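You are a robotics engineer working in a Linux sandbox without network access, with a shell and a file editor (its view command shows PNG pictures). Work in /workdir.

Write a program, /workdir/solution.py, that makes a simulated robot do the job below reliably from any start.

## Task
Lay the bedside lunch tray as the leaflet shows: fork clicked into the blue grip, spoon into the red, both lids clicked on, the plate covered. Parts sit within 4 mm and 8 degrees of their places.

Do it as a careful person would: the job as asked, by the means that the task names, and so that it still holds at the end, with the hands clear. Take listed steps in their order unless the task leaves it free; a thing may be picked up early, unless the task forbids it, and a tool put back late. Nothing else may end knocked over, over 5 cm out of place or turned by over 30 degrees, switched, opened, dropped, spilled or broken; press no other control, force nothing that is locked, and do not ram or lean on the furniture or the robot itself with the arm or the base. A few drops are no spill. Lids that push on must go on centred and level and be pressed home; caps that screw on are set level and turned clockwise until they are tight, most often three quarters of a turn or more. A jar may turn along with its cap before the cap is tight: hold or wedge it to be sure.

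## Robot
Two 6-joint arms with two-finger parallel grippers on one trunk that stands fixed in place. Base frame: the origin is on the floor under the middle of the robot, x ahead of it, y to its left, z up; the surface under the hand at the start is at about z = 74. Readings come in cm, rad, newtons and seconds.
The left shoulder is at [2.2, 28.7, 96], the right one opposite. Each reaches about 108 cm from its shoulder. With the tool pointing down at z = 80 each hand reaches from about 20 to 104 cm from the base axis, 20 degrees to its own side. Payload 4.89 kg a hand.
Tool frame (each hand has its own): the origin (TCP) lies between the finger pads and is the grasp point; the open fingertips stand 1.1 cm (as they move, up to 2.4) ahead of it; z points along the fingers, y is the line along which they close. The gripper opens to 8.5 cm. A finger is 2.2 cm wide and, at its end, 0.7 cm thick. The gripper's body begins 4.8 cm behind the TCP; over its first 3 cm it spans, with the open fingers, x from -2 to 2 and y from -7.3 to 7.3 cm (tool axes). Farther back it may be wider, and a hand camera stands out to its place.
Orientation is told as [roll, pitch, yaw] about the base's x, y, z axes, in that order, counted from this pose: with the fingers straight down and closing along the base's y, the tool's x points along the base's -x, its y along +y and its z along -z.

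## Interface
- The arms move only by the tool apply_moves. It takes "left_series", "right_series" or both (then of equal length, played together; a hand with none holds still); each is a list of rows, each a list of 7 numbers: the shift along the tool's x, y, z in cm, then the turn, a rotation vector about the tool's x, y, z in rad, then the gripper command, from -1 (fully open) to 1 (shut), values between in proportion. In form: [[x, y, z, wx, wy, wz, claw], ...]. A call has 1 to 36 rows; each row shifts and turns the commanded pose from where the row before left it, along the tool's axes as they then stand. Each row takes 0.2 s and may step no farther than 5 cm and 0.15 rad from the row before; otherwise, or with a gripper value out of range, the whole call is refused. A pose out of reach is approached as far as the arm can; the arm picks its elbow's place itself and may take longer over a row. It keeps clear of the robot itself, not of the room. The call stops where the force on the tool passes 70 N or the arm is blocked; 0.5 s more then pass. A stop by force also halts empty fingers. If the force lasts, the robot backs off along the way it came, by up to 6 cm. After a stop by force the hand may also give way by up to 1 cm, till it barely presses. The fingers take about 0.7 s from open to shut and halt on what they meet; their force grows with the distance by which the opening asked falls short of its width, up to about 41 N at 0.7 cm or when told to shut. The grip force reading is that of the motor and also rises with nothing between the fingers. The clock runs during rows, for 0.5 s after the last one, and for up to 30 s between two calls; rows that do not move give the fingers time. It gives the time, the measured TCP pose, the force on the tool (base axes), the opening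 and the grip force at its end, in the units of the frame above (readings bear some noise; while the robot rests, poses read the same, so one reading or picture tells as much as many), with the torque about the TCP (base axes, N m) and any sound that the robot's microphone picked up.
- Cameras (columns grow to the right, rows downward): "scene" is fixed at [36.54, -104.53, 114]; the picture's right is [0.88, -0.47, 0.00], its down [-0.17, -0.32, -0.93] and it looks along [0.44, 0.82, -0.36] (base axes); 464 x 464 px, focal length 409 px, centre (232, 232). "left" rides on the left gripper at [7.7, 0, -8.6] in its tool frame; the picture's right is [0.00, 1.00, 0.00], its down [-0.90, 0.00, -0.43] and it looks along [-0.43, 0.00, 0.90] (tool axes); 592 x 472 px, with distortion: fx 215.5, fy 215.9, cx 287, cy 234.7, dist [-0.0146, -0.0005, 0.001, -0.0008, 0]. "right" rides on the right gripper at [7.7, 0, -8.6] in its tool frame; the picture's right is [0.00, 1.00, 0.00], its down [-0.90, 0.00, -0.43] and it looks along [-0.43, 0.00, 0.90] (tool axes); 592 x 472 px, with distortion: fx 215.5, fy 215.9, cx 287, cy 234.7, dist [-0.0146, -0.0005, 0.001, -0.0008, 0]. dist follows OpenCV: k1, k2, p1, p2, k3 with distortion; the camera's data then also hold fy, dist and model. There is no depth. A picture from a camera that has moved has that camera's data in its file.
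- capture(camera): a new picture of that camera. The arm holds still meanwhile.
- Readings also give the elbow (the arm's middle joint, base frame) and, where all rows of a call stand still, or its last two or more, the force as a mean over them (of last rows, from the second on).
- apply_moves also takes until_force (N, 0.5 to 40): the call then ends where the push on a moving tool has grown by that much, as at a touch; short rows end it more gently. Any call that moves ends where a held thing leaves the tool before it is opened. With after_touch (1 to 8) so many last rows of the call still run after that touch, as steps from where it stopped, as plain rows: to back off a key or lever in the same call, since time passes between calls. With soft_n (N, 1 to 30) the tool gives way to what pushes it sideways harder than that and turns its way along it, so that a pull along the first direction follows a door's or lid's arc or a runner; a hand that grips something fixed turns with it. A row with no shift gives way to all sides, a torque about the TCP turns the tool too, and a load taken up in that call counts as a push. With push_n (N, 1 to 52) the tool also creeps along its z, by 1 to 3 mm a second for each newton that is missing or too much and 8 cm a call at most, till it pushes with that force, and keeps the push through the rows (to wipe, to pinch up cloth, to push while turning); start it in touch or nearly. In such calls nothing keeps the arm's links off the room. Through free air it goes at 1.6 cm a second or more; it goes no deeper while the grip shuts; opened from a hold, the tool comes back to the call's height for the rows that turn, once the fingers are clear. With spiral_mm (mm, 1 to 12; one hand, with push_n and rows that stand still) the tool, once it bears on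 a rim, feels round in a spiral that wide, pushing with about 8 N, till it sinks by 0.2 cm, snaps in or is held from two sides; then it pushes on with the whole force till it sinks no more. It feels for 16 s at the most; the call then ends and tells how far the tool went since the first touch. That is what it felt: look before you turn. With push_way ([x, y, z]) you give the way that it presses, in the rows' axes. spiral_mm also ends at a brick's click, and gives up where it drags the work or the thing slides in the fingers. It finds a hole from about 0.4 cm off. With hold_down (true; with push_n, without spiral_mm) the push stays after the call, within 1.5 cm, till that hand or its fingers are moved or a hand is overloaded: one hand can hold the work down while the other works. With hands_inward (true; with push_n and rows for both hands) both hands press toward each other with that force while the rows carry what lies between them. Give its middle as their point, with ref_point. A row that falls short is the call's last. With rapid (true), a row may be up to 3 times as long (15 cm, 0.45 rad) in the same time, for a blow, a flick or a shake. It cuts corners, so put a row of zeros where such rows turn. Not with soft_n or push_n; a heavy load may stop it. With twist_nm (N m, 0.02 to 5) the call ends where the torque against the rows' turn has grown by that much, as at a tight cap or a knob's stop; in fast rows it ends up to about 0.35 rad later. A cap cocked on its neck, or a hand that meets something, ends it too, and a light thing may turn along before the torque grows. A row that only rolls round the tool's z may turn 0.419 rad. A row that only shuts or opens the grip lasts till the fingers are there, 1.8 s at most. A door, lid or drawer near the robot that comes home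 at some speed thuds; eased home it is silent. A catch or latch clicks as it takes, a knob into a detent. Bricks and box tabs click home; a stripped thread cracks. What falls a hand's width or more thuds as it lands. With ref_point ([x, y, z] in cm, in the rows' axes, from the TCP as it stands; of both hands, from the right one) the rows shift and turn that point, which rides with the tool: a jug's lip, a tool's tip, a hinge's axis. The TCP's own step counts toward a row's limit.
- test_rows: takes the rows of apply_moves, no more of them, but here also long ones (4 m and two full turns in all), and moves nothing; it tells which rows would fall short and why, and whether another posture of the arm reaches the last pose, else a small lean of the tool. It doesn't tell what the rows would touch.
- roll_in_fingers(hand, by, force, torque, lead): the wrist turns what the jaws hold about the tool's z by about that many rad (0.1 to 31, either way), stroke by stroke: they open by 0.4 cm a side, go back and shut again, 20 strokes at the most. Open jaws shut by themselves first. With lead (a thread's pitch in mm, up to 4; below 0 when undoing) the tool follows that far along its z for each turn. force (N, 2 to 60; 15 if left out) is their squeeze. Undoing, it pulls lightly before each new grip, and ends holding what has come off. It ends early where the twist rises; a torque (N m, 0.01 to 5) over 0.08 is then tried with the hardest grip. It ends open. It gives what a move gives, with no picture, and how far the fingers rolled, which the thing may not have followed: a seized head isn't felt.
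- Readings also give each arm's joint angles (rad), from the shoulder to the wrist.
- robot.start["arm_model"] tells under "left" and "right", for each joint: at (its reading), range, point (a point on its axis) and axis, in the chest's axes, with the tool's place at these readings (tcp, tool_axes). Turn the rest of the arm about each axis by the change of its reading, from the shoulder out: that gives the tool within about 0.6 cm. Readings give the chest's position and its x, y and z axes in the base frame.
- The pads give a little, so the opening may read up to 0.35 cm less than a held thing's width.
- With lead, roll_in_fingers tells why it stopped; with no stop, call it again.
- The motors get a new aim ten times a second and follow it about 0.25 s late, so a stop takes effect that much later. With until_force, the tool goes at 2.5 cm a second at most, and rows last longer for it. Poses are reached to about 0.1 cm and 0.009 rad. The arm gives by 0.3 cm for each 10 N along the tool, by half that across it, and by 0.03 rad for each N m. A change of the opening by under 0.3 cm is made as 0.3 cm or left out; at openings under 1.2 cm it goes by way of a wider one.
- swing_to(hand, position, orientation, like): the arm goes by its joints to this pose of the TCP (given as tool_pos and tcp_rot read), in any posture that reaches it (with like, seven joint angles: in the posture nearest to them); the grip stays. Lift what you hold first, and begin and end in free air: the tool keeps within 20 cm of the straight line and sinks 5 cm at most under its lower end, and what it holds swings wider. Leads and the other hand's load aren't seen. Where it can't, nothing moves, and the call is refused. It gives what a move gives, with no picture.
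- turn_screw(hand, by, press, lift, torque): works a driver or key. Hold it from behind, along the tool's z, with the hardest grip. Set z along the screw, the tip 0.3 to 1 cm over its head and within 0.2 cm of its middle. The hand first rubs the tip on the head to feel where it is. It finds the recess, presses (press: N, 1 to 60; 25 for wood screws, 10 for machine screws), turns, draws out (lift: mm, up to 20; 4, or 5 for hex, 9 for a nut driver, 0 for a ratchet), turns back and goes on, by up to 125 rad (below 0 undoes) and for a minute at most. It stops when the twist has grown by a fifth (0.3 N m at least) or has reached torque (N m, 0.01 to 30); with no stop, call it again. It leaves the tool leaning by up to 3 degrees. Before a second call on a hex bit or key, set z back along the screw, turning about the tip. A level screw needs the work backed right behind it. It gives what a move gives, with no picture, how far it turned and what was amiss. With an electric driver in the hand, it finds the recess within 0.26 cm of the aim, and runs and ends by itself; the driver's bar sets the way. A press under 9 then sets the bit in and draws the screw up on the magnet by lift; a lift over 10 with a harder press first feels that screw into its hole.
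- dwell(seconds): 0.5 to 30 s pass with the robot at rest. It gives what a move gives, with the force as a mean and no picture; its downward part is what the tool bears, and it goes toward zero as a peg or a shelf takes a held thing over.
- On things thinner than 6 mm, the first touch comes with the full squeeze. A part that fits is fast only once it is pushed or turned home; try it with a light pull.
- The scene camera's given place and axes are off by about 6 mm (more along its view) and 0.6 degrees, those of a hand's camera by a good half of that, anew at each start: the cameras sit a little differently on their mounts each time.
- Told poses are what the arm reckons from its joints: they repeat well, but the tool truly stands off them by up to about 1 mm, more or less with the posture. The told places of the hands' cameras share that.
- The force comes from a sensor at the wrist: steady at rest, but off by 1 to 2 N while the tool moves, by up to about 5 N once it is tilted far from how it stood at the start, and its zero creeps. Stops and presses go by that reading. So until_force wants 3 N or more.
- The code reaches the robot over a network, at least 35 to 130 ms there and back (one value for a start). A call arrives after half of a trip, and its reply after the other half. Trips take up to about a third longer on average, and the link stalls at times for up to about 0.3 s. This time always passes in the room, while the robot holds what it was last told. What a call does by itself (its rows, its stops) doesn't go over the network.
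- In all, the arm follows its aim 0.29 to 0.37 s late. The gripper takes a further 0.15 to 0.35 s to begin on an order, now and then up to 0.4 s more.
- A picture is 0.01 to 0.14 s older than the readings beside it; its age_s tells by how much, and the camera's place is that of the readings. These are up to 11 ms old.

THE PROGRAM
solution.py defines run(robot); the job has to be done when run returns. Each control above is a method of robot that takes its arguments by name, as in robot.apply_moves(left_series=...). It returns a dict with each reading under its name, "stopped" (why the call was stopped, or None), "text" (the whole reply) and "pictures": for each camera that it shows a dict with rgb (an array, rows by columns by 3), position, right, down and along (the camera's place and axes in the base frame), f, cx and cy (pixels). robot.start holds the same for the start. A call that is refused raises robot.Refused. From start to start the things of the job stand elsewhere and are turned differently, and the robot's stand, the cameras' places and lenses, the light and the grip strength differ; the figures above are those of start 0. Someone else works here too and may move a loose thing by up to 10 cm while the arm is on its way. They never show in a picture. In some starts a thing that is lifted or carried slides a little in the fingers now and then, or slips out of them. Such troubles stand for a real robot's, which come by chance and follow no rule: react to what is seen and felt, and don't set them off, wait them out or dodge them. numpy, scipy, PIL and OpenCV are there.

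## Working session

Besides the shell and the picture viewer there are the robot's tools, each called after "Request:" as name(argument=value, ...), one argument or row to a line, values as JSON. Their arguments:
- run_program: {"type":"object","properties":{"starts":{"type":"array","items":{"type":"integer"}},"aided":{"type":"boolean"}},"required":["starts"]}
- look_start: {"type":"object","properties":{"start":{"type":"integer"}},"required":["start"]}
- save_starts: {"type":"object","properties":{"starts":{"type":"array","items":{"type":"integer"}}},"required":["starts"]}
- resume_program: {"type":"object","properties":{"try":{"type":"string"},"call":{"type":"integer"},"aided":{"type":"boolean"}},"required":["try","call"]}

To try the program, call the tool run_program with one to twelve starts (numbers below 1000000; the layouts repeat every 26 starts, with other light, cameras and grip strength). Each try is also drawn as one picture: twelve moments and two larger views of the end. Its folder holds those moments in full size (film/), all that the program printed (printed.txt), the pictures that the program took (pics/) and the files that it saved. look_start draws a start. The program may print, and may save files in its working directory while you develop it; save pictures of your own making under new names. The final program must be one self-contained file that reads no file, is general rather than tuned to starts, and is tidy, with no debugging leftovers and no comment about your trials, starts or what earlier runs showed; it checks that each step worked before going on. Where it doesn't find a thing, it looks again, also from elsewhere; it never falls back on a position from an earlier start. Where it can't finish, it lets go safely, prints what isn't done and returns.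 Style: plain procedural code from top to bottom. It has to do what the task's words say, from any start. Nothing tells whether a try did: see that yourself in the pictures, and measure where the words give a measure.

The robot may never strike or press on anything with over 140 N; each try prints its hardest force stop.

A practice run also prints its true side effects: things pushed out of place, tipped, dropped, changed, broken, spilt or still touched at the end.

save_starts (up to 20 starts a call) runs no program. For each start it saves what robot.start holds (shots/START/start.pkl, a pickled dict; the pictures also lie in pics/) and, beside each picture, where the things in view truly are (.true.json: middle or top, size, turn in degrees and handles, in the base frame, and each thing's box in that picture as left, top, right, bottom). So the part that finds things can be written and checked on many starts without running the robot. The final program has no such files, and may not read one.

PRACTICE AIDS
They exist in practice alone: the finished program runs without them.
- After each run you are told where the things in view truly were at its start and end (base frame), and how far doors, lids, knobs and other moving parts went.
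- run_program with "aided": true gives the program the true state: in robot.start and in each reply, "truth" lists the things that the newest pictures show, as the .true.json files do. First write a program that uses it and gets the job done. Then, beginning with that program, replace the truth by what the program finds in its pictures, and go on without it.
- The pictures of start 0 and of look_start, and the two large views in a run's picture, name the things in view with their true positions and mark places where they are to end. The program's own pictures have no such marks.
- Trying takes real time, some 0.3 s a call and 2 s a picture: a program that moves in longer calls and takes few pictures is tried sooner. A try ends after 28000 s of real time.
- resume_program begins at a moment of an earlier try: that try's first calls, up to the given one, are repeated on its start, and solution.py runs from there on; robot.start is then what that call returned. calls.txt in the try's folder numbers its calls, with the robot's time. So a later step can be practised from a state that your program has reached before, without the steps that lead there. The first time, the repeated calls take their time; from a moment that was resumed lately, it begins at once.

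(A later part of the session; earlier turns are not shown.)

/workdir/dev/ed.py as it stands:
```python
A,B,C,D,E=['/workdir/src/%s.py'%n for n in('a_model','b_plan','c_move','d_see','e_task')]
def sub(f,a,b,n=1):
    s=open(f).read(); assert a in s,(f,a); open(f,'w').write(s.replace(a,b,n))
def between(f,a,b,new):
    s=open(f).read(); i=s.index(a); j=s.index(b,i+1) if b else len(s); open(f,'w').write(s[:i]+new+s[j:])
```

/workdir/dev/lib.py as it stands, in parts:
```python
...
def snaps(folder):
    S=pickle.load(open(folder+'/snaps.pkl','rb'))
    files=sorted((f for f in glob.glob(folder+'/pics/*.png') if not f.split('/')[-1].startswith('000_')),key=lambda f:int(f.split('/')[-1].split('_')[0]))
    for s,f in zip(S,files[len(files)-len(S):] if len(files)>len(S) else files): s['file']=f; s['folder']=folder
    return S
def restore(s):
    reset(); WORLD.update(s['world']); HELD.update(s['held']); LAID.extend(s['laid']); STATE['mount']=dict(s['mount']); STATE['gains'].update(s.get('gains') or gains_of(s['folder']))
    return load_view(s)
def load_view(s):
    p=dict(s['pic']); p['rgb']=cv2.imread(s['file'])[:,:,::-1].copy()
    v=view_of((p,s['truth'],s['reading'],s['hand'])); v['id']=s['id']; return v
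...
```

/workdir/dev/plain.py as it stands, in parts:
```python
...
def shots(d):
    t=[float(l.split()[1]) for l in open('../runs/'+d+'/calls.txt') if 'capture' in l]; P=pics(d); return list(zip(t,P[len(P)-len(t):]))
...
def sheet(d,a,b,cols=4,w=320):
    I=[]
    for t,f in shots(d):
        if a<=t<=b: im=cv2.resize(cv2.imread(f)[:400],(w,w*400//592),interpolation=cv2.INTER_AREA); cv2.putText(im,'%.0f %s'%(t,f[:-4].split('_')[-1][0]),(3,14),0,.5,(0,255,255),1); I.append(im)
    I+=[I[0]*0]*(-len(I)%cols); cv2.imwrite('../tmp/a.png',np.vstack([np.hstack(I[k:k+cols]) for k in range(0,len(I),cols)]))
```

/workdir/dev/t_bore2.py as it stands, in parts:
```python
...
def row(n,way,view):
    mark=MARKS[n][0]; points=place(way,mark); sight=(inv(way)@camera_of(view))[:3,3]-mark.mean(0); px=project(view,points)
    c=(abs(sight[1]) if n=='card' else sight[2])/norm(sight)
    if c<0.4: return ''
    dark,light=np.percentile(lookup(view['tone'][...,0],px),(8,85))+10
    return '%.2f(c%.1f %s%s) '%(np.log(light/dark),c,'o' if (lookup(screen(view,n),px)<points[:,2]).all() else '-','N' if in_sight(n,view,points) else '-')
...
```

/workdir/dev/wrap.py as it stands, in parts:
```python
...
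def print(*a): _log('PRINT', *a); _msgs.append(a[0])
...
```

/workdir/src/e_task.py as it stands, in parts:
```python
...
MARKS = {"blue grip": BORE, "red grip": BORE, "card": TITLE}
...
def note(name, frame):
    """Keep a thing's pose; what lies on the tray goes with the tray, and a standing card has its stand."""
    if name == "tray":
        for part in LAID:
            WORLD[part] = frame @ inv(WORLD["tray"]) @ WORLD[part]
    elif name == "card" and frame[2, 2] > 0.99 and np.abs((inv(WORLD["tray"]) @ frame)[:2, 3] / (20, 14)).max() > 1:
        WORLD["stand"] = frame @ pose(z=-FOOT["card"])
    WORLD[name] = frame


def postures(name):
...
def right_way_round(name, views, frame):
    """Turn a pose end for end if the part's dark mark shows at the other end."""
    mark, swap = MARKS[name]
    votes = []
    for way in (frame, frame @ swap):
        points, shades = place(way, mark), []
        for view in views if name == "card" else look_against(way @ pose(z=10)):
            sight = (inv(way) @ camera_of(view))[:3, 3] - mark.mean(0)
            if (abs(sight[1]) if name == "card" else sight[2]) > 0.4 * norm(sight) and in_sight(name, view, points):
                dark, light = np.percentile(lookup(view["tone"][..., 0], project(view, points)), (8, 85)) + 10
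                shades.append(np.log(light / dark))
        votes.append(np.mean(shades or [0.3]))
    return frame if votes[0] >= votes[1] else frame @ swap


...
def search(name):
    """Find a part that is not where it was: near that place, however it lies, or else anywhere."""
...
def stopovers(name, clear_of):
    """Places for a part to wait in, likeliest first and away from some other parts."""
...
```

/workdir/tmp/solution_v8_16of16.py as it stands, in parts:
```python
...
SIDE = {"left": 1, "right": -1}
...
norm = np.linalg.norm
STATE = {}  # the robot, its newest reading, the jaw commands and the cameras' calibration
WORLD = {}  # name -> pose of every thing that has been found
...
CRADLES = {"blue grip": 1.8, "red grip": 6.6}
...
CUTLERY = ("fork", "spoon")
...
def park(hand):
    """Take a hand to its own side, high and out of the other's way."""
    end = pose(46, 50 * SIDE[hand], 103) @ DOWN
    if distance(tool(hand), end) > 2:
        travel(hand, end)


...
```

View /workdir/tmp/a.png

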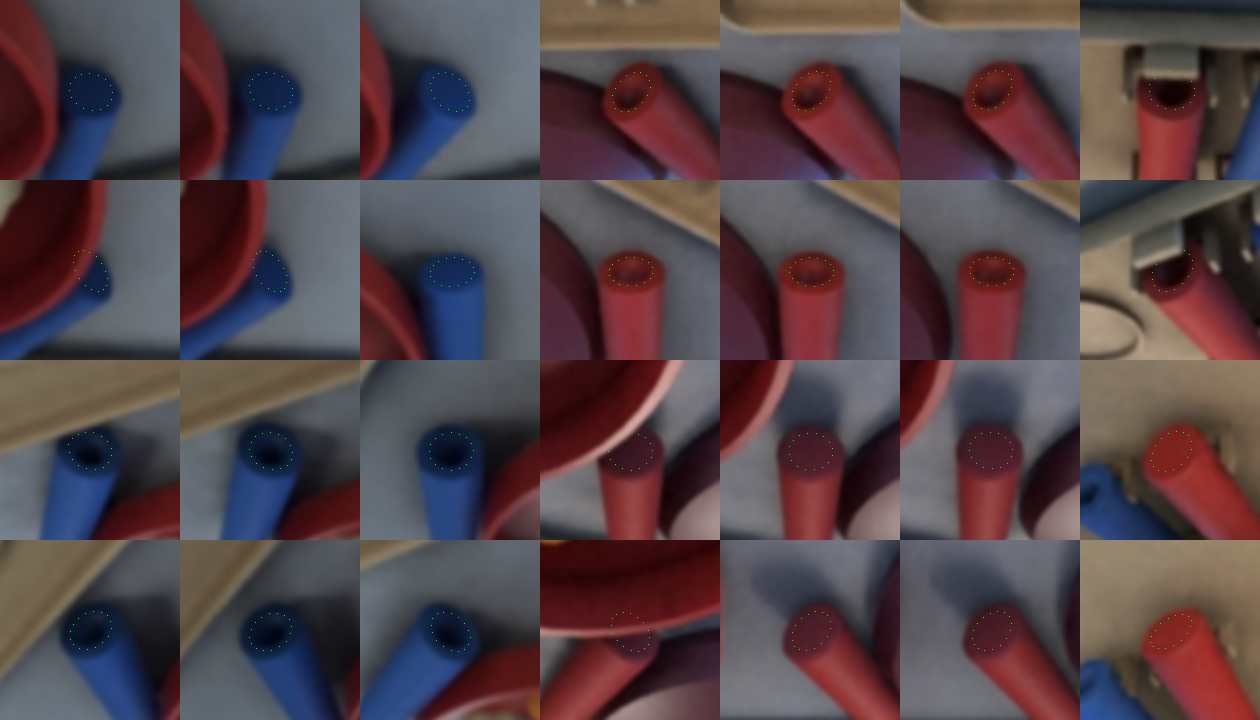

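```bash
cd /workdir/dev; python - <<'EOF'
exec(open('ed.py').read())
sub(E,'shades or [0.3]','shades or [0.25]')
sub(E,'''        WORLD[name] = frame
        frame = right_way_round(name, views, frame)
''','''        WORLD[name] = frame if last is None or frame[:3, 2] @ last[:3, 2] > 0 else frame @ MARKS[name][1]
        frame = right_way_round(name, views, WORLD[name])
''')
EOF
./build.sh; cat > t_card3.py <<'EOF'
exec(open('t_bore2.py').read().split("if sys.argv")[0])
for d in sorted(glob.glob('../runs/02[2-7]*')+glob.glob('../runs/030*')):
    try: A=snaps(d)
    except Exception: continue
    for k,s in enumerate(A[:-1]):
        w=A[k+1]['world'].get('card')
        if 'search' in s['tag'] and 'search' not in A[k+1]['tag'] and w is not None and abs(w[2,2])<.8 and 'card' in s['world'] and norm(np.array(s['reading'][s['hand']+'_tool_pos'])-w[:3,3])<22:
            restore(A[k+1]); V=[load_view(x) for x in A[k-3:k+1]]
            print(d[8:],'A',*[row('card',w,v) for v in V],'| B',*[row('card',w@MARKS['card'][1],v) for v in V])
EOF
python t_card3.py; grep -n "fell from" -B8 ../src/c_move.py | head -30
```

```text
1680 solution.py
022_start118 A 0.81(c0.9 oN)  0.94(c0.8 oN)  0.79(c0.8 oN)  0.92(c0.9 oN)  | B 0.08(c0.8 oN)  0.01(c0.8 oN)  0.02(c0.8 oN)  0.15(c1.0 oN) 
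022_start121 A 0.46(c0.9 --)  0.46(c0.8 oN)  0.57(c0.9 --)  0.59(c0.9 oN)  | B 0.05(c0.8 --)  0.05(c0.8 oN)  0.04(c0.9 oN)  0.06(c1.0 oN) 
022_start121 A 0.55(c0.9 --)  0.46(c0.8 oN)  0.54(c0.9 --)  0.63(c0.9 oN)  | B 0.04(c0.8 --)  0.05(c0.8 oN)  0.05(c0.8 oN)  0.06(c1.0 oN) 
022_start121 A 0.49(c0.9 --)  0.43(c0.8 oN)  0.57(c0.9 --)  0.54(c0.9 oN)  | B 0.05(c0.8 --)  0.05(c0.8 oN)  0.05(c0.9 oN)  0.05(c1.0 oN) 
022_start121 A 0.55(c0.8 oN)  0.53(c0.9 oN)  0.47(c0.8 oN)  0.58(c1.0 oN)  | B 0.04(c0.8 oN)  0.14(c0.8 oN)  0.04(c0.9 oN)  0.04(c1.0 oN) 
022_start121 A 0.52(c0.8 oN)  0.53(c0.9 oN)  0.49(c0.8 oN)  0.61(c1.0 oN)  | B 0.04(c0.8 oN)  0.14(c0.8 oN)  0.05(c0.9 oN)  0.04(c1.0 oN) 
022_start121 A 0.52(c0.8 oN)  0.54(c0.9 oN)  0.46(c0.8 oN)  0.55(c1.0 oN)  | B 0.04(c0.8 oN)  0.11(c0.8 oN)  0.04(c0.9 oN)  0.04(c1.0 oN) 
022_start121 A 0.53(c0.8 oN)  0.52(c0.9 oN)  0.50(c0.8 oN)  0.55(c1.0 oN)  | B 0.04(c0.8 oN)  0.16(c0.8 oN)  0.04(c0.9 oN)  0.04(c1.0 oN) 
022_start121 A 0.30(c0.5 oN)  0.00(c0.7 --)  0.09(c0.5 oN)  0.41(c0.7 oN)  | B 0.04(c0.6 oN)  0.39(c0.8 --)  0.09(c0.6 oN)  0.09(c0.8 --) 
022_start121 A 0.26(c0.5 oN)  0.00(c0.7 --)  0.11(c0.5 oN)  0.43(c0.7 oN)  | B 0.04(c0.6 oN)  0.31(c0.8 --)  0.11(c0.6 oN)  0.26(c0.8 --) 
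024_start129 A 0.44(c0.7 oN)  0.47(c0.8 oN)  0.40(c0.6 oN)  0.43(c0.5 oN)  | B 0.03(c0.7 oN)  0.07(c0.8 oN)  0.05(c0.6 oN)  0.05(c0.6 oN) 
024_start129 A 0.90(c0.5 -N)  1.08(c0.7 oN)  1.06(c0.7 oN)  0.96(c1.0 oN)  | B 0.04(c0.6 oN)  0.04(c0.7 oN)  0.03(c0.7 oN)  0.13(c1.0 oN) 
024_start129 A 0.86(c0.5 -N)  1.00(c0.7 oN)  0.99(c0.6 oN)  1.02(c0.9 oN)  | B 0.04(c0.5 oN)  0.04(c0.7 oN)  0.04(c0.7 oN)  0.12(c1.0 oN) 
024_start129 A 1.12(c0.8 oN)  0.96(c0.8 oN)  0.71(c0.7 oN)  1.15(c0.7 oN)  | B 0.04(c0.8 oN)  0.22(c0.8 oN)  0.10(c0.7 oN)  0.03(c0.7 oN) 
025_start135 A 1.03(c0.9 oN)  0.89(c0.8 oN)  0.94(c0.9 oN)  0.32(c0.7 oN)  | B 0.03(c0.8 -N)  0.03(c0.8 oN)  0.03(c0.8 oN)  0.28(c0.7 -N) 
025_start135 A 1.03(c0.9 oN)  0.87(c0.8 oN)  0.97(c0.9 oN)  0.38(c0.7 oN)  | B 0.04(c0.8 oN)  0.02(c0.8 oN)  0.04(c0.8 oN)  0.28(c0.7 -N) 
025_start135 A 0.97(c0.9 oN)  0.88(c0.8 oN)  0.97(c0.9 oN)  0.36(c0.7 oN)  | B 0.04(c0.8 oN)  0.02(c0.8 oN)  0.03(c0.9 oN)  0.28(c0.7 -N) 
025_start135 A 1.02(c0.9 oN)  0.85(c0.8 oN)  1.03(c0.9 oN)  0.35(c0.7 oN)  | B 0.05(c0.8 oN)  0.03(c0.8 oN)  0.04(c0.8 oN)  0.28(c0.7 -N) 
025_start135 A 1.06(c0.9 oN)  0.86(c0.8 oN)  0.99(c0.9 oN)  0.40(c0.7 oN)  | B 0.05(c0.8 -N)  0.02(c0.8 oN)  0.04(c0.9 oN)  0.29(c0.7 -N) 
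025_start135 A 0.99(c0.9 oN)  0.89(c0.8 oN)  1.02(c0.9 oN)  0.33(c0.7 oN)  | B 0.04(c0.8 -N)  0.02(c0.8 oN)  0.04(c0.9 oN)  0.28(c0.7 -N) 
025_start135 A 0.99(c0.9 oN)  0.89(c0.8 oN)  1.00(c0.9 oN)  0.38(c0.8 oN)  | B 0.05(c0.8 -N)  0.02(c0.8 oN)  0.04(c0.9 oN)  0.29(c0.7 -N) 
026_start141 A 0.49(c0.7 oN)  0.09(c0.8 oN)  0.36(c0.6 oN)  0.52(c0.6 oN)  | B 0.02(c0.7 oN)  0.01(c0.8 oN)  0.04(c0.6 oN)  0.02(c0.5 oN) 
026_start141 A 0.41(c0.7 oN)  0.14(c0.7 oN)  0.45(c0.8 oN)  0.53(c0.9 oN)  | B 0.06(c0.8 oN)  0.15(c0.8 oN)  0.01(c0.8 oN)  0.02(c0.9 oN) 
026_start141 A 0.47(c0.9 oN)  0.44(c0.8 oN)  0.53(c0.9 oN)  0.44(c0.8 oN)  | B 0.03(c1.0 oN)  0.02(c0.9 oN)  0.02(c0.8 oN)  0.11(c0.7 oN) 
026_start142 A 1.12(c0.6 oN)  0.81(c0.7 oN)  1.24(c0.7 oN)  0.97(c0.9 oN)  | B 0.06(c0.5 oN)  0.08(c0.7 oN)  0.06(c0.7 oN)  0.34(c0.9 oN) 
026_start142 A 1.24(c0.6 oN)  0.72(c0.7 oN)  1.22(c0.8 oN)  0.98(c0.9 oN)  | B 0.05(c0.5 oN)  0.07(c0.7 oN)  0.05(c0.7 oN)  0.32(c0.9 oN) 
026_start142 A 1.10(c0.6 oN)  0.79(c0.7 oN)  1.23(c0.8 oN)  0.94(c0.9 oN)  | B 0.06(c0.5 oN)  0.08(c0.7 oN)  0.06(c0.7 oN)  0.28(c0.9 oN) 
026_start142 A 1.12(c0.6 oN)  0.85(c0.7 oN)  1.25(c0.7 oN)  0.87(c0.9 oN)  | B 0.05(c0.5 oN)  0.06(c0.7 oN)  0.04(c0.7 oN)  0.31(c0.9 oN) 
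026_start143 A 0.96(c0.6 oN)  0.76(c0.7 oN)  1.05(c0.8 oN)  0.78(c1.0 oN)  | B 0.07(c0.5 -N)  0.06(c0.7 oN)  0.06(c0.7 oN)  0.36(c0.9 oN) 
026_start143 A 0.89(c0.6 oN)  0.71(c0.7 oN)  0.93(c0.8 oN)  0.74(c1.0 oN)  | B 0.08(c0.5 -N)  0.06(c0.7 oN)  0.05(c0.7 oN)  0.37(c0.9 oN) 
026_start143 A 0.86(c0.6 oN)  0.72(c0.7 oN)  1.04(c0.7 oN)  0.74(c1.0 oN)  | B 0.08(c0.5 -N)  0.06(c0.7 oN)  0.06(c0.7 oN)  0.38(c1.0 oN) 
026_start143 A 1.10(c1.0 oN)  0.95(c0.8 oN)  1.04(c0.9 oN)  0.80(c0.7 oN)  | B 0.03(c1.0 oN)  0.02(c0.9 oN)  0.02(c0.8 oN)  0.14(c0.8 oN) 
026_start144 A 0.59(c0.9 oN)  0.55(c0.8 oN)  0.66(c0.8 oN)  0.68(c0.9 oN)  | B 0.06(c0.9 oN)  0.03(c0.9 oN)  0.03(c0.8 oN)  0.05(c0.8 oN) 
026_start144 A 0.54(c0.9 oN)  0.60(c0.8 oN)  0.51(c0.9 oN)  0.63(c0.9 oN)  | B 0.05(c0.9 oN)  0.03(c0.8 oN)  0.01(c0.9 oN)  0.03(c0.8 oN) 
026_start144 A 0.50(c0.9 oN)  0.59(c0.8 oN)  0.53(c0.9 oN)  0.65(c0.9 oN)  | B 0.05(c0.9 oN)  0.03(c0.8 oN)  0.02(c0.9 oN)  0.02(c0.8 oN) 
026_start144 A 0.58(c0.8 oN)  0.56(c0.9 oN)  0.55(c0.8 oN)  0.67(c0.9 oN)  | B 0.23(c0.9 oN)  0.02(c0.9 oN)  0.02(c0.8 oN)  0.04(c0.9 oN) 
026_start144 A 0.58(c0.8 oN)  0.51(c0.8 oN)  0.50(c0.8 oN)  0.73(c1.0 oN)  | B 0.09(c0.8 oN)  0.02(c0.8 oN)  0.02(c0.8 oN)  0.04(c1.0 oN) 
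026_start145 A 0.35(c0.9 oN)  0.65(c1.0 oN)  0.55(c0.9 oN)  0.61(c0.9 oN)  | B 0.13(c0.9 --)  0.16(c1.0 --)  0.15(c0.9 --)  0.31(c0.9 --) 
026_start145 A 0.41(c0.9 oN)  0.40(c0.8 oN)  0.56(c0.9 oN)  0.60(c0.8 oN)  | B 0.08(c0.9 oN)  0.09(c0.9 -N)  0.08(c0.9 oN)  0.09(c0.9 oN) 
026_start145 A 1.07(c0.8 oN)  0.89(c0.8 oN)  1.12(c0.9 -N)  1.13(c0.9 oN)  | B 0.10(c0.9 oN)  0.12(c0.9 oN)  0.10(c0.8 oN)  0.09(c0.9 oN) 
026_start145 A 1.13(c0.9 oN)  1.00(c0.8 oN)  1.22(c0.9 oN)  1.15(c0.9 oN)  | B 0.01(c0.8 oN)  0.07(c0.9 oN)  0.01(c0.8 oN)  0.01(c0.9 oN) 
026_start146 A 1.09(c0.7 oN)  1.08(c0.9 oN)  0.73(c0.6 oN)  1.13(c1.0 oN)  | B 0.02(c0.6 oN)  0.03(c0.9 oN)  0.05(c0.6 oN)  0.02(c1.0 oN) 
026_start146 A 1.00(c0.6 oN)  0.80(c0.7 oN)  1.04(c0.7 oN)  0.89(c1.0 oN)  | B 0.08(c0.5 -N)  0.06(c0.7 -N)  0.07(c0.7 -N)  0.32(c1.0 oN) 
026_start146 A 1.05(c0.6 oN)  0.79(c0.8 oN)  0.96(c0.7 oN)  0.92(c1.0 oN)  | B 0.07(c0.5 -N)  0.05(c0.7 oN)  0.06(c0.7 oN)  0.32(c1.0 oN) 
026_start146 A 1.01(c0.6 oN)  0.76(c0.7 oN)  0.99(c0.7 oN)  0.87(c1.0 oN)  | B 0.07(c0.5 -N)  0.05(c0.7 oN)  0.06(c0.7 oN)  0.33(c1.0 oN) 
026_start146 A 1.05(c0.6 oN)  0.77(c0.7 oN)  1.06(c0.7 oN)  0.80(c1.0 oN)  | B 0.06(c0.5 -N)  0.05(c0.7 oN)  0.06(c0.7 oN)  0.32(c1.0 oN) 
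026_start146 A 1.00(c0.5 oN)  0.75(c0.7 oN)  0.96(c0.7 oN)  0.89(c1.0 oN)  | B 0.06(c0.5 -N)  0.04(c0.7 oN)  0.05(c0.6 oN)  0.30(c0.9 oN) 
026_start146 A 1.19(c1.0 oN)  0.95(c0.8 oN)  1.00(c0.8 oN)  0.41(c0.7 oN)  | B 0.03(c0.9 oN)  0.01(c0.8 oN)  0.01(c0.8 oN)  0.03(c0.8 oN) 
026_start146 A 0.91(c0.6 oN)  0.69(c0.8 oN)  0.76(c0.7 oN)  1.06(c0.9 oN)  | B 0.02(c0.7 oN)  0.21(c0.7 oN)  0.05(c0.8 oN)  0.03(c0.9 oN) 
026_start147 A 1.00(c0.8 oN)  0.70(c0.8 oN)  1.10(c0.9 oN)  0.99(c0.9 oN)  | B 0.02(c0.8 oN)  0.18(c0.8 oN)  0.01(c0.8 oN)  0.02(c0.9 oN) 
026_start147 A 1.02(c0.8 oN)  0.72(c0.8 oN)  1.08(c0.9 oN)  0.98(c0.9 oN)  | B 0.01(c0.8 oN)  0.26(c0.8 oN)  0.01(c0.8 oN)  0.02(c0.9 oN) 
026_start147 A 0.93(c0.8 oN)  0.77(c0.8 -N)  1.07(c0.9 --)  1.01(c0.9 oN)  | B 0.02(c0.8 oN)  0.07(c0.8 oN)  0.02(c0.8 oN)  0.01(c0.9 oN) 
9-        reading = STATE["reading"] = STATE["robot"].apply_moves(**{hand + "_series": series}, **options)
10-    except STATE["robot"].Refused as refusal:
11-        raise RuntimeError("a move was refused: %s" % refusal)
12-    STATE["clicks"] += "snap" in str(reading.get("heard"))
13-    for holder, (name, in_tool) in list(HELD.items()):
14-        WORLD[name] = tool(holder) @ in_tool
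15-        if opening(holder) < 0.4 * GRASPS[name]["width"] or reading[holder + "_grip_force"] < 2:
16-            del HELD[holder]
17:            raise RuntimeError("the %s fell from the fingers" % name)
```

```bash
cd /workdir/dev; cat build.sh; python - <<'EOF'
exec(open('plain.py').read())
S=shots('031_start1019')
print([(round(t),f[:-4].split('_')[-1][0]) for t,f in S if 90<t<430])
sheet('031_start1019',100,400,cols=7,w=224)
EOF
sed -n '/^def take/,/^def hold_tray/p' ../src/e_task.py
```

```text
#!/bin/bash
cd /workdir; cat src/a_model.py src/b_plan.py src/c_move.py src/d_see.py src/e_task.py $@ > solution.py; python -m pyflakes solution.py 2>/dev/null; python -c "import ast;ast.parse(open('solution.py').read())"; wc -l solution.py
[(92, 'l'), (100, 'l'), (116, 'r'), (121, 'r'), (125, 'r'), (131, 'r'), (139, 'r'), (149, 'r'), (160, 'r'), (164, 'r'), (165, 'r'), (175, 'l'), (178, 'l'), (183, 'l'), (188, 'l'), (193, 'l'), (196, 'l'), (202, 'l'), (206, 'l'), (212, 'l'), (215, 'l'), (221, 'l'), (224, 'l'), (230, 'l'), (233, 'l'), (239, 'l'), (243, 'l'), (251, 'r'), (254, 'r'), (260, 'r'), (267, 'r'), (280, 'r'), (285, 'r'), (289, 'r'), (298, 'l'), (302, 'l'), (307, 'l'), (312, 'l'), (316, 'l'), (320, 'l'), (326, 'l'), (330, 'l'), (336, 'l'), (339, 'l'), (344, 'l'), (348, 'l'), (354, 'l'), (357, 'l'), (362, 'l'), (366, 'l'), (375, 'r'), (378, 'r'), (383, 'r'), (391, 'r'), (403, 'r'), (408, 'r'), (412, 'r'), (422, 'r'), (429, 'r')]
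def take(name, goal):
    """Grasp a part so that it can go to a goal; give the hand, and the goal turned to suit the grasp."""
    spec = GRASPS[name]
    watched = 0
    for _ in range(7):
        choice = plan(name, WORLD[name], goal())
        if choice is None:
            raise RuntimeError("no hand can take the %s to its place" % name)
        hand, grasp, gap, deeper, end = choice
        park(OTHER[hand])
        if watched == 0:
            watched = 1
            views = look_at(hand, (WORLD[name] + end)[:3, 3] / 2, 36, ((0, 0), (0, -20), (-40, -30)), 1)
            if any(watch(view, name) for view in views):
                continue
        jaws(hand, gap)
        travel(hand, backed_off(WORLD[name] @ grasp))
        if recheck(name, photograph(hand)) > 0.8:
            continue
        settle(hand, backed_off(WORLD[name] @ grasp, 0.8))
        view = photograph(hand)
        if recheck(name, view) > 0.25:
            continue
        if watched < 3 and watch(view, name):
            watched += 1
            continue
        aim = pose(z=-deeper) @ WORLD[name] @ grasp
        STATE["tried"].append(aim)
        if not move(hand, aim, 0.6, until_force=4):
            settle(hand, aim)
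        if distance(tool(hand), aim) < 0.3 + 1.3 * deeper:
            jaws(hand, spec["squeeze"])
            if (abs(opening(hand) - spec["width"]) < min(0.5, 0.6 * spec["width"])
                    and STATE["reading"][hand + "_grip_force"] > 2):
                in_tool = inv(grasp)
                in_tool[2, 3] = (inv(tool(hand)) @ WORLD[name])[2, 3]
                HELD[hand] = name, in_tool
                STATE["origin"] = WORLD[name] = tool(hand) @ in_tool
                return hand, end
            jaws(hand, gap)
        move(hand, backed_off(tool(hand)))
        break
    raise RuntimeError("the %s could not be grasped" % name)


def lift(hand):
    move(hand, pose(z=2.5) @ tool(hand), 1.0)
    recheck_load(hand)


def let_go(hand):
    """Open the fingers a little and draw them back."""
    name, _ = HELD.pop(hand)
    jaws(hand, GRASPS[name]["width"] + 0.8)
    move(hand, backed_off(tool(hand), 0.5), 1.0)
    jaws(hand, GRASPS[name]["gap"])
    move(hand, backed_off(tool(hand), 0.5))


def put(hand, goal, depth):
    """Lower the held part into its place, feeling for the way in, and let go."""
    name = HELD[hand][0]

    def aim(x, y, z):
        return pose(*WORLD["tray"][:3, :3] @ (x, y, z)) @ goal @ inv(HELD[hand][1])

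    travel(hand, aim(0, 0, depth + 1.5))
    for x, y in NUDGES:
        view = recheck_load(hand)
        if gone("tray", view):
            raise RuntimeError("the tray is not where it was")
        if name == "card":  # its slot is so narrow that both have to be measured in one picture
            seen, _ = fit("tray", [view], WORLD["tray"], (0.2, 0.2, 0, 0, 0, 0.004), pivot=goal)
            x, y = (x, y) + (seen @ inv(WORLD["tray"]) @ goal - goal)[:3, 3] @ WORLD["tray"][:3, :2]
        settle(hand, aim(x, y, depth + 0.5))
        move(hand, aim(x, y, -0.7), 0.2, until_force=3)
        if tool(hand)[2, 3] < aim(x, y, 0.3)[2, 3]:
            let_go(hand)
            WORLD[name] = goal
            return
        move(hand, aim(x, y, depth + 1.2), 1.0)
    raise RuntimeError("the %s does not go into its place" % name)


def put_back(hand):
    """Set the held part down where it was taken, or else where it is."""
    try:
        travel(hand, pose(z=2.0) @ STATE["origin"] @ inv(HELD[hand][1]))
    finally:
        if hand in HELD:
            move(hand, pose(z=TABLE - tool(hand)[2, 3]) @ tool(hand), 0.3, until_force=3)
            let_go(hand)


def stopovers(name, clear_of):
    """Places for a part to wait in, likeliest first and away from some other parts."""
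    if name in CRADLES:
        yield goal_of(name) @ BORE[1], STEPS[name][2]
    spots = np.array([(WORLD["tray"][0, 3] + x, y, TABLE) for x in range(-6, 30, 3) for y in range(-48, 49, 3)])
    room = norm(np.concatenate(SOLIDS[name]) - middle(name), axis=1).max() + 1.5
    around_spots = spots[:, None] + np.concatenate([ring(radius, 0.1) for radius in np.linspace(0, room, 6)])
    spots = spots[headroom(relief("left", skip=[name])[2:3], around_spots)[0] > 0]
    for other in clear_of:
        spots = spots[norm(spots - middle(other, WORLD[other]), axis=1) > room + 12]
    spots = spots[np.argsort(norm(spots - (WORLD[name] + goal_of(name))[:3, 3] / 2, axis=1))]
    upright = [way for way in postures(name) if way[2, 2] > 0.9 and name != "card"]
    if name in TOPPLING:
        halfway = [pose(roll=90)]
    else:  # an overturned lid is let go so nearly upright that it tips the rest of the way
        axis, tilt = np.cross(WORLD[name][:3, 2], (0, 0, 1)), angle(WORLD[name][:3, 2], (0, 0, 1))
        halfway = [twist(np.r_[0, 0, 0, np.radians(tilt - rest) * axis / norm(axis)]) @ WORLD[name]
                   for rest in (30, 55) if tilt > rest]
    halfway = [grounded(name, pose(yaw=yaw) @ way) for way in halfway for yaw in range(0, 360, 45)]
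    for ways in (upright[::len(upright) // 4 + 1], halfway):
        for spot in spots[:36:9]:
            for way in ways:
                yield pose(*spot) @ way, 0.3


def carry(name, goal, depth):
    """Take a part, set it down at a goal and see where it has come to rest."""
    hand, end = take(name, goal)
    lift(hand)
    put(hand, end, depth)
    recheck(name, photograph(hand))
    return hand


def set_aside(name, clear_of=()):
    """Set a part down on a free spot from which one grasp takes it to its place; tell whether there was a way."""
    for stop, depth in stopovers(name, clear_of):
        if plan(name, WORLD[name], stop) and (clear_of or plan(name, stop, goal_of(name))):
            park(carry(name, lambda: stop, depth))
            return True
    return False


def touch_down(hand, end, depth):
    """Bring the closed fingertips to a pose and lower them from there till they touch."""
    jaws(hand, 0.0)
    travel(hand, backed_off(end))
    move(hand, end)
    if not move(hand, pose(z=-depth) @ end, 0.2, until_force=4):
        raise RuntimeError("the %s fingertips feel nothing" % hand)


def drag(name):
    """Slide or roll a part towards free room, under the fingertips."""
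    points = place(WORLD[name], np.concatenate(SOLIDS[name]))
    maps = terrain(solids([name]))
    shift = max(ring(3.0, 0)[::3], key=lambda way: sum(
        np.minimum(headroom(maps, points[:, None] + share * way), 0).sum() for share in (0.3, 0.6, 1)))
    top = pose(*middle(name, WORLD[name])[:2] - 0.15 * shift[:2], points[:, 2].max() + 1.0)
    tools = np.array([top @ pose(yaw=yaw, pitch=lean) @ DOWN @ pose(z=-tip_ahead(0))
                      for yaw in range(0, 360, 30) for lean in (-30, -15, 0, 15)])
    hand = "left" if top[1, 3] > 0 else "right"
    costs = approach_strain(hand, pose(z=-0.7) @ tools, 0.0, relief(hand, skip=[name])) + 4 * tools[:, 2, 2]
    if not np.isfinite(costs.min()):
        raise RuntimeError("no hand can reach the %s" % name)
    touch_down(hand, tools[costs.argmin()], 1.0 + np.ptp(points[:, 2]))
    move(hand, pose(z=-0.15) @ tool(hand))
    move(hand, pose(*shift) @ tool(hand), 0.3, until_force=8)
    move(hand, backed_off(tool(hand)))


def make_way(name):
    """If no single grasp takes a part to its place, set it aside, or else a loose neighbour that hems it in."""
    if plan(name, WORLD[name], goal_of(name)) or set_aside(name):
        return
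    loose = [part for part in STEPS if part in WORLD and part not in LAID]
    points = {part: place(WORLD[part], np.concatenate(SOLIDS[part])[::3]) for part in loose}
    gaps = sorted((norm(points[part][:, None] - points[name], axis=2).min(), part) for part in loose if part != name)
    if any(gap < 7 and set_aside(part, [name]) for gap, part in gaps):
        return make_way(name)
    if name in CUTLERY or WORLD[name][2, 2] < 0.7:
        drag(name)
    raise RuntimeError("the %s is hemmed in" % name)


def hold_tray(hand, clear_of):
```

View /workdir/tmp/a.png

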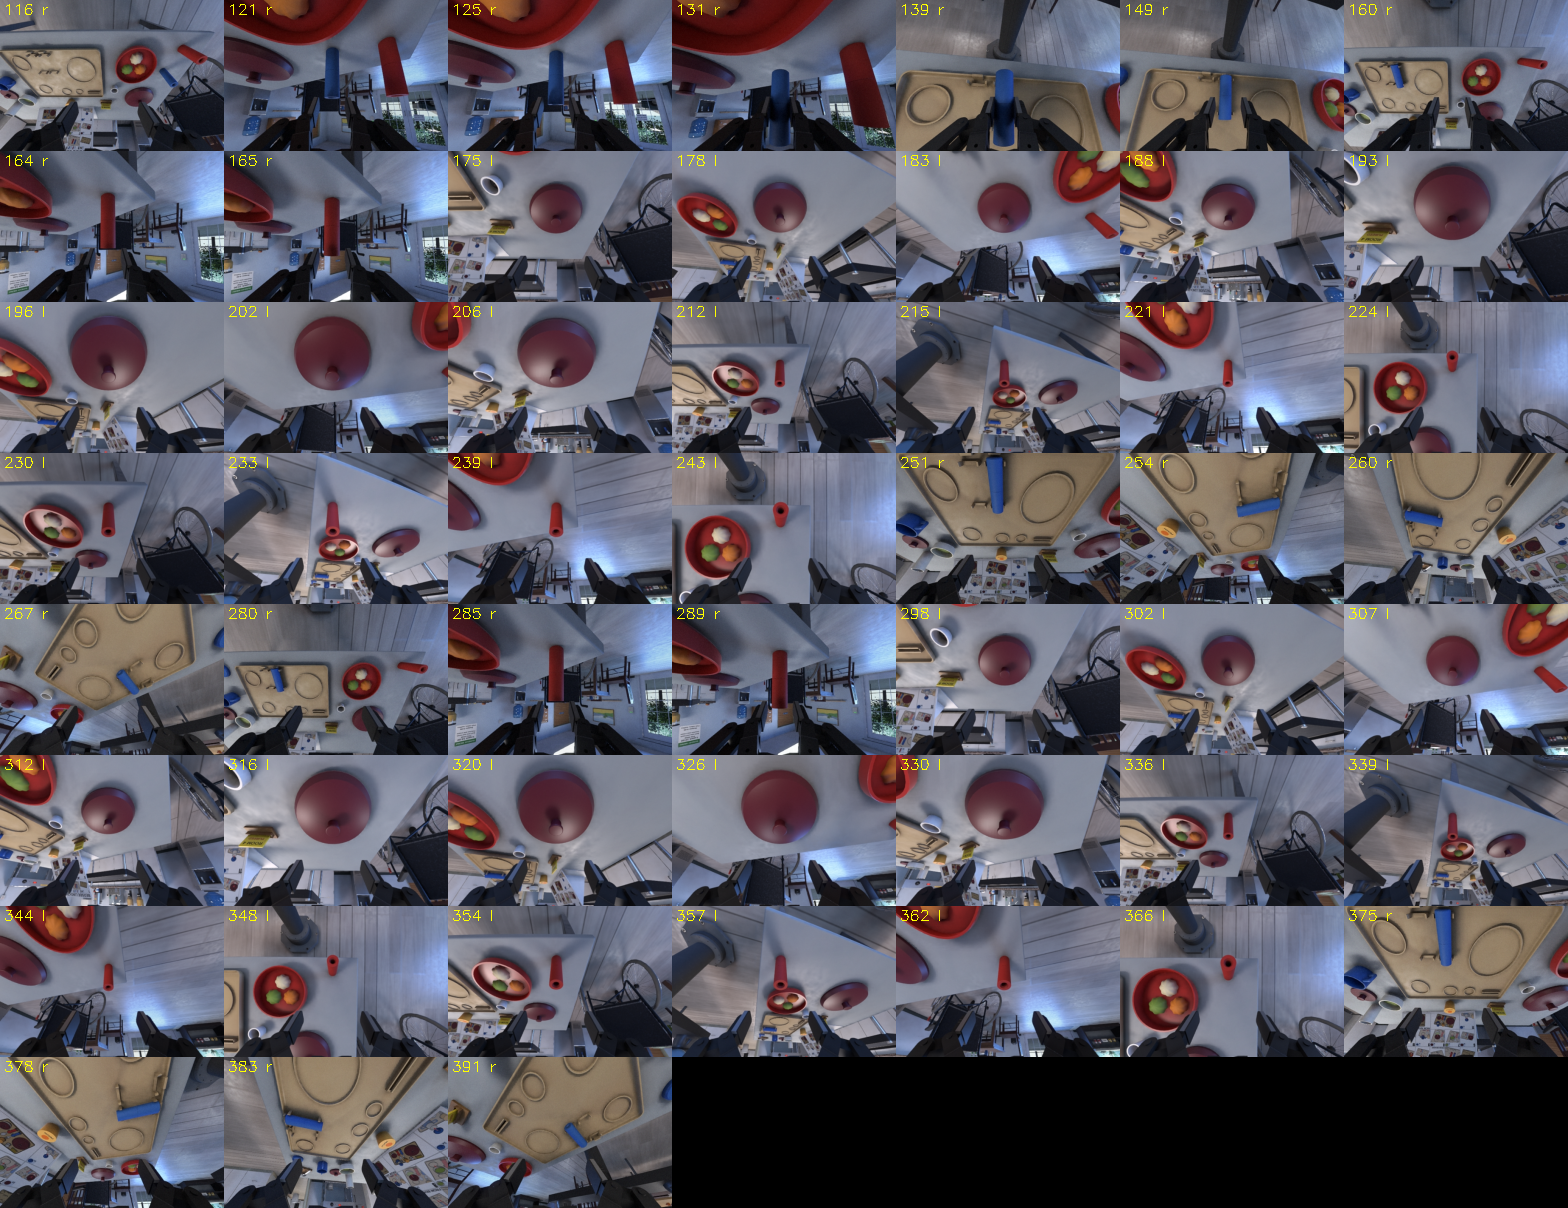

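```bash
cd /workdir; sed -n '/^def twirls/,/^def goal_of/p' src/e_task.py; sed -n '/^def plan/,$p' src/b_plan.py; sed -n '/^def travel/,/^def begin/p' src/c_move.py
```

```text
def twirls(name):
    """Turns about a part's own axis that leave its outline much the same."""
    return TURNS[name] if name in ("plate", "holder", "spout lid") else (0,)


def recheck(name, view):
    """Correct a resting part's pose from a close picture; give how far it was off, in cm."""
    before = WORLD[name]
    frame, grade = fit(name, [view], before, resting(name, before))
    other, other_grade = find(name, [view], [before @ pose(yaw=yaw) for yaw in twirls(name)], 2.5, 0.3)
    if other_grade > 1.05 * grade:
        frame, grade = other, other_grade
    if grade < (LOST if apart(before, frame) < 0.4 else FOUND):
        raise RuntimeError("the %s is not where it was" % name)
    note(name, frame)
    return apart(before, frame)


def recheck_load(hand):
    """See how the held part sits in the fingers, and whether it has slid; give the picture."""
    view = photograph(hand)
    name = HELD[hand][0]
    pads, deep = tool(hand) @ pose(z=1.5), name not in CUTLERY
    frame, grade = fit(name, [view], WORLD[name], (0.15, 0.05, 0, 0.02 * deep, 0.05 * deep, 0.03), pivot=pads)
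    slid = hunt(name, [view], [screen(view, name)], WORLD[name], (0.9, 0, 0.9 * deep, 0, 0.15 * deep, 0), pads)
    spread = 0.15, 0.05, 0.15 * deep, 0.02 * deep, 0.05 * deep, 0.03
    slid, slid_grade = best(fit(name, [view], start, spread, pivot=pads) for start in (frame, slid))
    if slid_grade > 1.05 * grade and apart(frame, slid) > 0.35:
        frame, grade = slid, slid_grade
    if grade < 0.2:
        HELD[hand] = name, inv(tool(hand)) @ pose(z=-3.0) @ WORLD[name]
        raise RuntimeError("the %s has turned in the fingers" % name)
    if grade > FOUND:
        HELD[hand] = name, inv(tool(hand)) @ frame
        WORLD[name] = frame
    return view


def on_top(name):
    """The part that goes on this one, if it is there; else None."""
    return next((part for part, (base, local, _) in STEPS.items() if base == name != "tray"
                 and part in WORLD and distance(WORLD[part], WORLD[name] @ local) < 3), None)


def gone(name, view):
    """Tell whether a picture that should show a thing plainly does not."""
    points = place(WORLD[name], sample(LINES[name], spacing_for(name, 40))[0])
    shown = (lookup(screen(view, name), project(view, points)) < points[:, 2]).mean()
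    return (shown > (0.35 if name == "tray" else 0.7) and distance(camera_of(view), WORLD[name]) < 48
            and fit(name, [view], WORLD[name], resting(name, WORLD[name]))[1] < LOST)


def watch(view, target):
    """Find again whatever has left its place, by this picture; tell whether anything had."""
    names = [name for name in WORLD.keys() - {target, "rest", "stand"} if not on_top(name) and gone(name, view)]
    for name in names:
        if name == "leaflet":
            frame, grade = find_set_out(name, overview())
            WORLD[name] = frame if grade > FOUND else WORLD[name]
        elif name == "tray" or name in LAID:
            inspect()
        else:
            search(name)
    return bool(names)


def goal_of(name):
def plan(name, start, goal):
    """Choose a hand and a grasp that suit both ends of a transfer; rather not one that was tried before.

    Gives (hand, grasp in the part's frame, opening on the way in, how much deeper the fingers
    may feel their way, the goal turned to suit the grasp), or None.
    """
    spec = GRASPS[name]
    spins = np.array(spec["spins"])
    count, turns = len(spins), spins - spins[:, None]
    options = [(lean, out, along) for lean in range(-spec["lean"], spec["lean"] + 1, 10)
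               for out in {spec["out"], -spec["out"]} for along in [(0, 0, 0)] + ALONG.get(name, [])]
    grasps = np.array([grasp_poses(spec, *option) for option in options]).reshape(-1, 4, 4)
    offside = np.repeat([norm(along) for _, _, along in options], count)
    pads = np.repeat([np.add(along, (0, 0, spec["height"])) for _, _, along in options], count, 0)
    takes, puts = start @ grasps, goal @ grasps
    jaw_axes = [tools[:, :3, 1].reshape(-1, count, 3) for tools in (takes, puts)]
    swing = np.arccos(np.clip(jaw_axes[0] @ jaw_axes[1].transpose(0, 2, 1), -1, 1))
    stale = sum(4 / (1 + norm((takes - tried) * (2, 2, 2, 1), axis=(1, 2)) ** 2) for tried in STATE["tried"])
    choices = []
    for hand in SIDE:
        maps = relief(hand, skip=[name])
        shy_there, bite_there, there = reach_in(hand, name, puts, place(goal, pads), spec["width"] + 0.8, maps)
        there += 4 * np.abs(puts[:, 2, 1])
        for gap, risk in ((spec["gap"], 0), (spec["width"] + 0.8, 3 if start[2, 2] > 0.98 else 0.3)):
            shy_here, bite_here, here = reach_in(hand, name, takes, place(start, pads), gap, maps)
            here += risk + stale + offside + 2 * np.maximum(takes[:, 2, 0], 0)
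            costs = here.reshape(-1, count, 1) + there.reshape(-1, 1, count) + 0.15 * swing
            costs = np.where(turns % spec["period"] == 0, costs, np.inf).reshape(-1, count)
            for k in np.argsort(costs.min(1))[:8]:
                spin = costs[k].argmin()
                end = goal @ pose(yaw=turns[k % count, spin])
                j = k - k % count + spin
                raised = shy_there[j] * end[2, :3] if shy_there[j] > shy_here[k] + 0.1 else shy_here[k] * start[2, :3]
                grasp, deeper = pose(*raised) @ grasps[k], np.clip(0.45 - min(bite_here[k], bite_there[j]), 0, 0.3)
                choices.append((costs[k, spin], hand, grasp, gap, deeper, end, maps))
    for cost, hand, grasp, gap, deeper, end, maps in sorted(choices, key=lambda choice: choice[0]):
        load = [place(inv(grasp), piece) for piece in SOLIDS[name]]
        if cost < np.inf and route(hand, start @ grasp, end @ grasp, spec["width"], maps, load) is not None:
            return hand, grasp, gap, deeper, end
    return None
def travel(hand, end):
    """Go to a pose past whatever stands between. A grip, which could roll away, stays upright till near the end."""
    name, in_tool = HELD.get(hand, (None, None))
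    load = [place(in_tool, piece) for piece in SOLIDS.get(name, ())]
    for _ in range(2):
        path = route(hand, tool(hand), end, opening(hand), relief(hand, skip=[name]), load, 0.65 * (name in CRADLES))
        if path is None:
            raise RuntimeError("no free way for the %s hand" % hand)
        stopped = follow(hand, path, 2.0 if name else 4.0)
        if not stopped and distance(tool(hand), end) < 3:
            return
        if "left the tool" not in str(stopped):
            break
    raise RuntimeError("the %s hand was stopped on its way" % hand)


def jaws(hand, width):
    """Ask for an opening and wait till the fingers stand."""
    claw = float(np.clip(1 - width / 4.25, -1, 1))
    if claw != STATE["claw"][hand]:
        STATE["claw"][hand] = claw
        send(hand, np.zeros((2, 6)))


def park(hand):
    """Take a hand to its own side, high and out of the other's way."""
    end = pose(46, 50 * SIDE[hand], 103) @ DOWN
    if distance(tool(hand), end) > 2:
        travel(hand, end)


def begin(robot):
```

```bash
cd /workdir/dev; python - <<'EOF'
exec(open('ed.py').read())
sub(C,'''def begin(robot):''','''def park_both():
    for hand in SIDE:
        park(hand)


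def begin(robot):''')
sub(E,'''            search(name)
    return bool(names)
''','''            search(name)
    if names:
        park_both()
    return bool(names)
''')
sub(E,'''        for hand in SIDE:
            park(hand)
        roll_grip''','''        park_both()
        roll_grip''')
sub(E,'''    for hand in SIDE:
        park(hand)
    if name in CUTLERY:
        return insert''','''    park_both()
    if name in CUTLERY:
        return insert''')
sub(E,'''    for stop, depth in stopovers(name, clear_of):
''','''    park_both()
    for stop, depth in stopovers(name, clear_of):
''')
EOF
cat wrap.py | head -70; cat > inj_flip.py <<'EOF'


_rwr = right_way_round
_count = [0]
def right_way_round(name, views, frame):
    out = _rwr(name, views, frame)
    print("%.0f s: way round of the %s: %s" % (STATE["reading"]["t"], name, "kept" if out is frame else "swapped"))
    if name in CRADLES:
        _count[0] += 1
        if _count[0] == 1:
            print("  (answer inverted on purpose)")
            return out @ MARKS[name][1]
    return out
EOF
./build.sh dev/wrap.py dev/inj_flip.py
```

```text
# ---- development logging
import pickle as _pk, time as _tm, traceback as _tb, inspect as _ins, warnings as _wn, random as _rd
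_wn.simplefilter('ignore')
np.set_printoptions(suppress=True, precision=2, linewidth=200)
_L = open('log.txt', 'w'); _S = []; _depth = [0]; _T = {}; _done = set(); _msgs = []
_INJECT = globals().get('_INJECT', {})
def _log(*a): _L.write(' '.join(map(str, ('%6.1f' % STATE.get('reading', {}).get('t', 0), '  ' * _depth[0]) + a)) + '\n'); _L.flush()
_print = print
def print(*a): _log('PRINT', *a); _msgs.append(a[0])
_TN = {'tray': 'bedside tray', 'plate': 'lipped plate', 'cover': 'plate cover', 'bowl': 'pea soup bowl', 'bowl lid': 'soup bowl lid', 'holder': 'two-handled holder', 'pot': 'peach dessert pot', 'cup': 'tablet cup', 'beaker': 'feeding beaker', 'card': 'diet card', 'spout lid': 'spout lid', 'fork': 'short fork', 'spoon': 'short spoon', 'blue grip': 'weighted grip', 'red grip': 'weighted grip'}
def _cmp(n):
    T = [t for t in (STATE['robot'].last or {}).get('truth') or [] if t['name'] == _TN.get(n)]
    if not T or n not in WORLD: return ''
    P = np.concatenate(SOLIDS[n]); c = place(WORLD[n], (P.min(0) + P.max(0))[None] / 2)[0]
    t = min(T, key=lambda t: norm(c - t['centre']))
    return 'ERR %s %s tilt %.0f/%s yaw %.0f/%s' % (n, c - t['centre'], angle(WORLD[n][:3, 1 if n in CUTLERY else 2], (0, 0, 1)), t['tilt'], heading(WORLD[n]), t['yaw'])
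def _fmt(x):
    if isinstance(x, np.ndarray) and x.shape == (4, 4):
        return '<%.2f %.2f %.2f|%.0f %.0f %.0f>' % (*x[:3, 3], *Rotation.from_matrix(x[:3, :3]).as_euler('ZYX', degrees=True))
    if isinstance(x, (tuple, list)): return '(' + ', '.join(_fmt(y) for y in x[:4]) + (' ..' if len(x) > 4 else '') + ')'
    if isinstance(x, dict): return 'v%s' % x.get('id')
    if isinstance(x, (float, np.floating)): return '%.2f' % x
    return 'f' if callable(x) else str(x)[:60]
def _wrap(n, head):
    f = globals()[n]
    def g(*a, **k):
        if head: _log('>', n, _fmt(a))
        _depth[0] += 1; t0 = _tm.process_time()
        try: r = f(*a, **k)
        except Exception as e:
            _depth[0] -= 1; _log('!', n, repr(e)); raise
        _depth[0] -= 1
        if n == 'fit' and _ins.currentframe().f_back.f_code.co_name == 'find' or n == 'gone' and not r: return r
        e = _cmp(a[0]) if n in ('recheck', 'search') else _cmp(HELD[a[0]][0]) if n == 'recheck_load' else _cmp('tray') if n in ('inspect', 'survey') else ''
        if not head or r is not None or e: _log('=', n, _fmt(a[:1]) if not head else '', '->', _fmt(r), e, '%.0fs' % (_tm.process_time() - t0) if _tm.process_time() - t0 > 5 else '')
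        return r
    globals()[n] = g
class _Robot:
    def __init__(s, r): s.r = r; s.start = r.start; s.n = 0; s.last = None; s.Refused = r.Refused
    def capture(s, camera):
        s.n += 1; r = s.r.capture(camera=camera); s.last = r
        return r
    def apply_moves(s, **k):
        s.n += 1; h = 'left' if 'left_series' in k else 'right'; rows = k[h + '_series']
        if h in HELD and len(rows) > 6 and _INJECT.get(HELD[h][0], 0) > 0 and 'travel' in [f.function for f in _ins.stack(0)] and 'set_aside' not in [f.function for f in _ins.stack(0)]:
            n = HELD[h][0]; _INJECT[n] -= 1
            if _rd.random() < _INJECT[n] + 1:
                i = _rd.randrange(0, len(rows) - 4); rows = [list(x) for x in rows[:i + 4]]; k[h + '_series'] = rows
                for x in rows[i:]: x[6] = max(-1, 1 - (GRASPS[n]['width'] + 2.0) / 4.25)
                _log('INJECT', n, i)
        r = s.r.apply_moves(**k); extra = ' '.join('%s=%s' % (a[:5], b) for a, b in k.items() if 'series' not in a and 'way' not in a)
        _log('.%d' % s.n, h[0], len(rows), extra, np.array(r[h + '_tool_pos']), 'F', np.array(r[h + '_wrist_force']), 'w', r[h + '_grip_width'], 'g', r[h + '_grip_force'], r.get('heard') or '', (r['stopped'] or '').split(': ', 1)[-1][:45], '' if r['stopped'] or 'short' not in r['text'] and 'meet' not in r['text'] else r['text'][:300].replace('\n', ' '))
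        return r
_photo = photograph
def photograph(hand):
    v = _photo(hand); R = STATE['robot']; v['id'] = R.n; fr = _ins.stack(0)
    tag = '/'.join('%s:%s' % (f.function, f.frame.f_locals.get('name', '')) for f in fr[1:] if f.function not in ('g', 'run') and f.frame.f_globals is globals())
    _S.append(dict(id=R.n, hand=hand, tag=tag, line=fr[1].lineno, pic={k: x for k, x in R.last['pictures'][hand].items() if k != 'rgb'}, truth=R.last.get('truth'),
                   reading={k: x for k, x in STATE['reading'].items() if k not in ('pictures', 'arm_model', 'truth', 'text')}, world=dict(WORLD), held=dict(HELD), laid=list(LAID), mount=dict(STATE['mount']),
                   claw=dict(STATE['claw']), gains=dict(STATE['gains']), origin=STATE.get('origin')))
    _log('photo', R.n, hand, tag.split('/')[0])
    return v
for _n in ('lay', 'take', 'put', 'thread', 'hold_tray', 'press_lid', 'search', 'survey', 'push_till_click', 'put_back', 'inspect', 'set_aside', 'level_cutlery', 'roll_grip', 'make_way', 'drag'):
    if _n in globals(): _wrap(_n, True)
for _n in ('plan', 'fit', 'find', 'recheck', 'recheck_load', 'gone', 'right_way_round', 'misplaced', 'rolled'): _wrap(_n, False)
_run = run
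def run(robot):
    try: _run(_Robot(robot))
1773 solution.py
```

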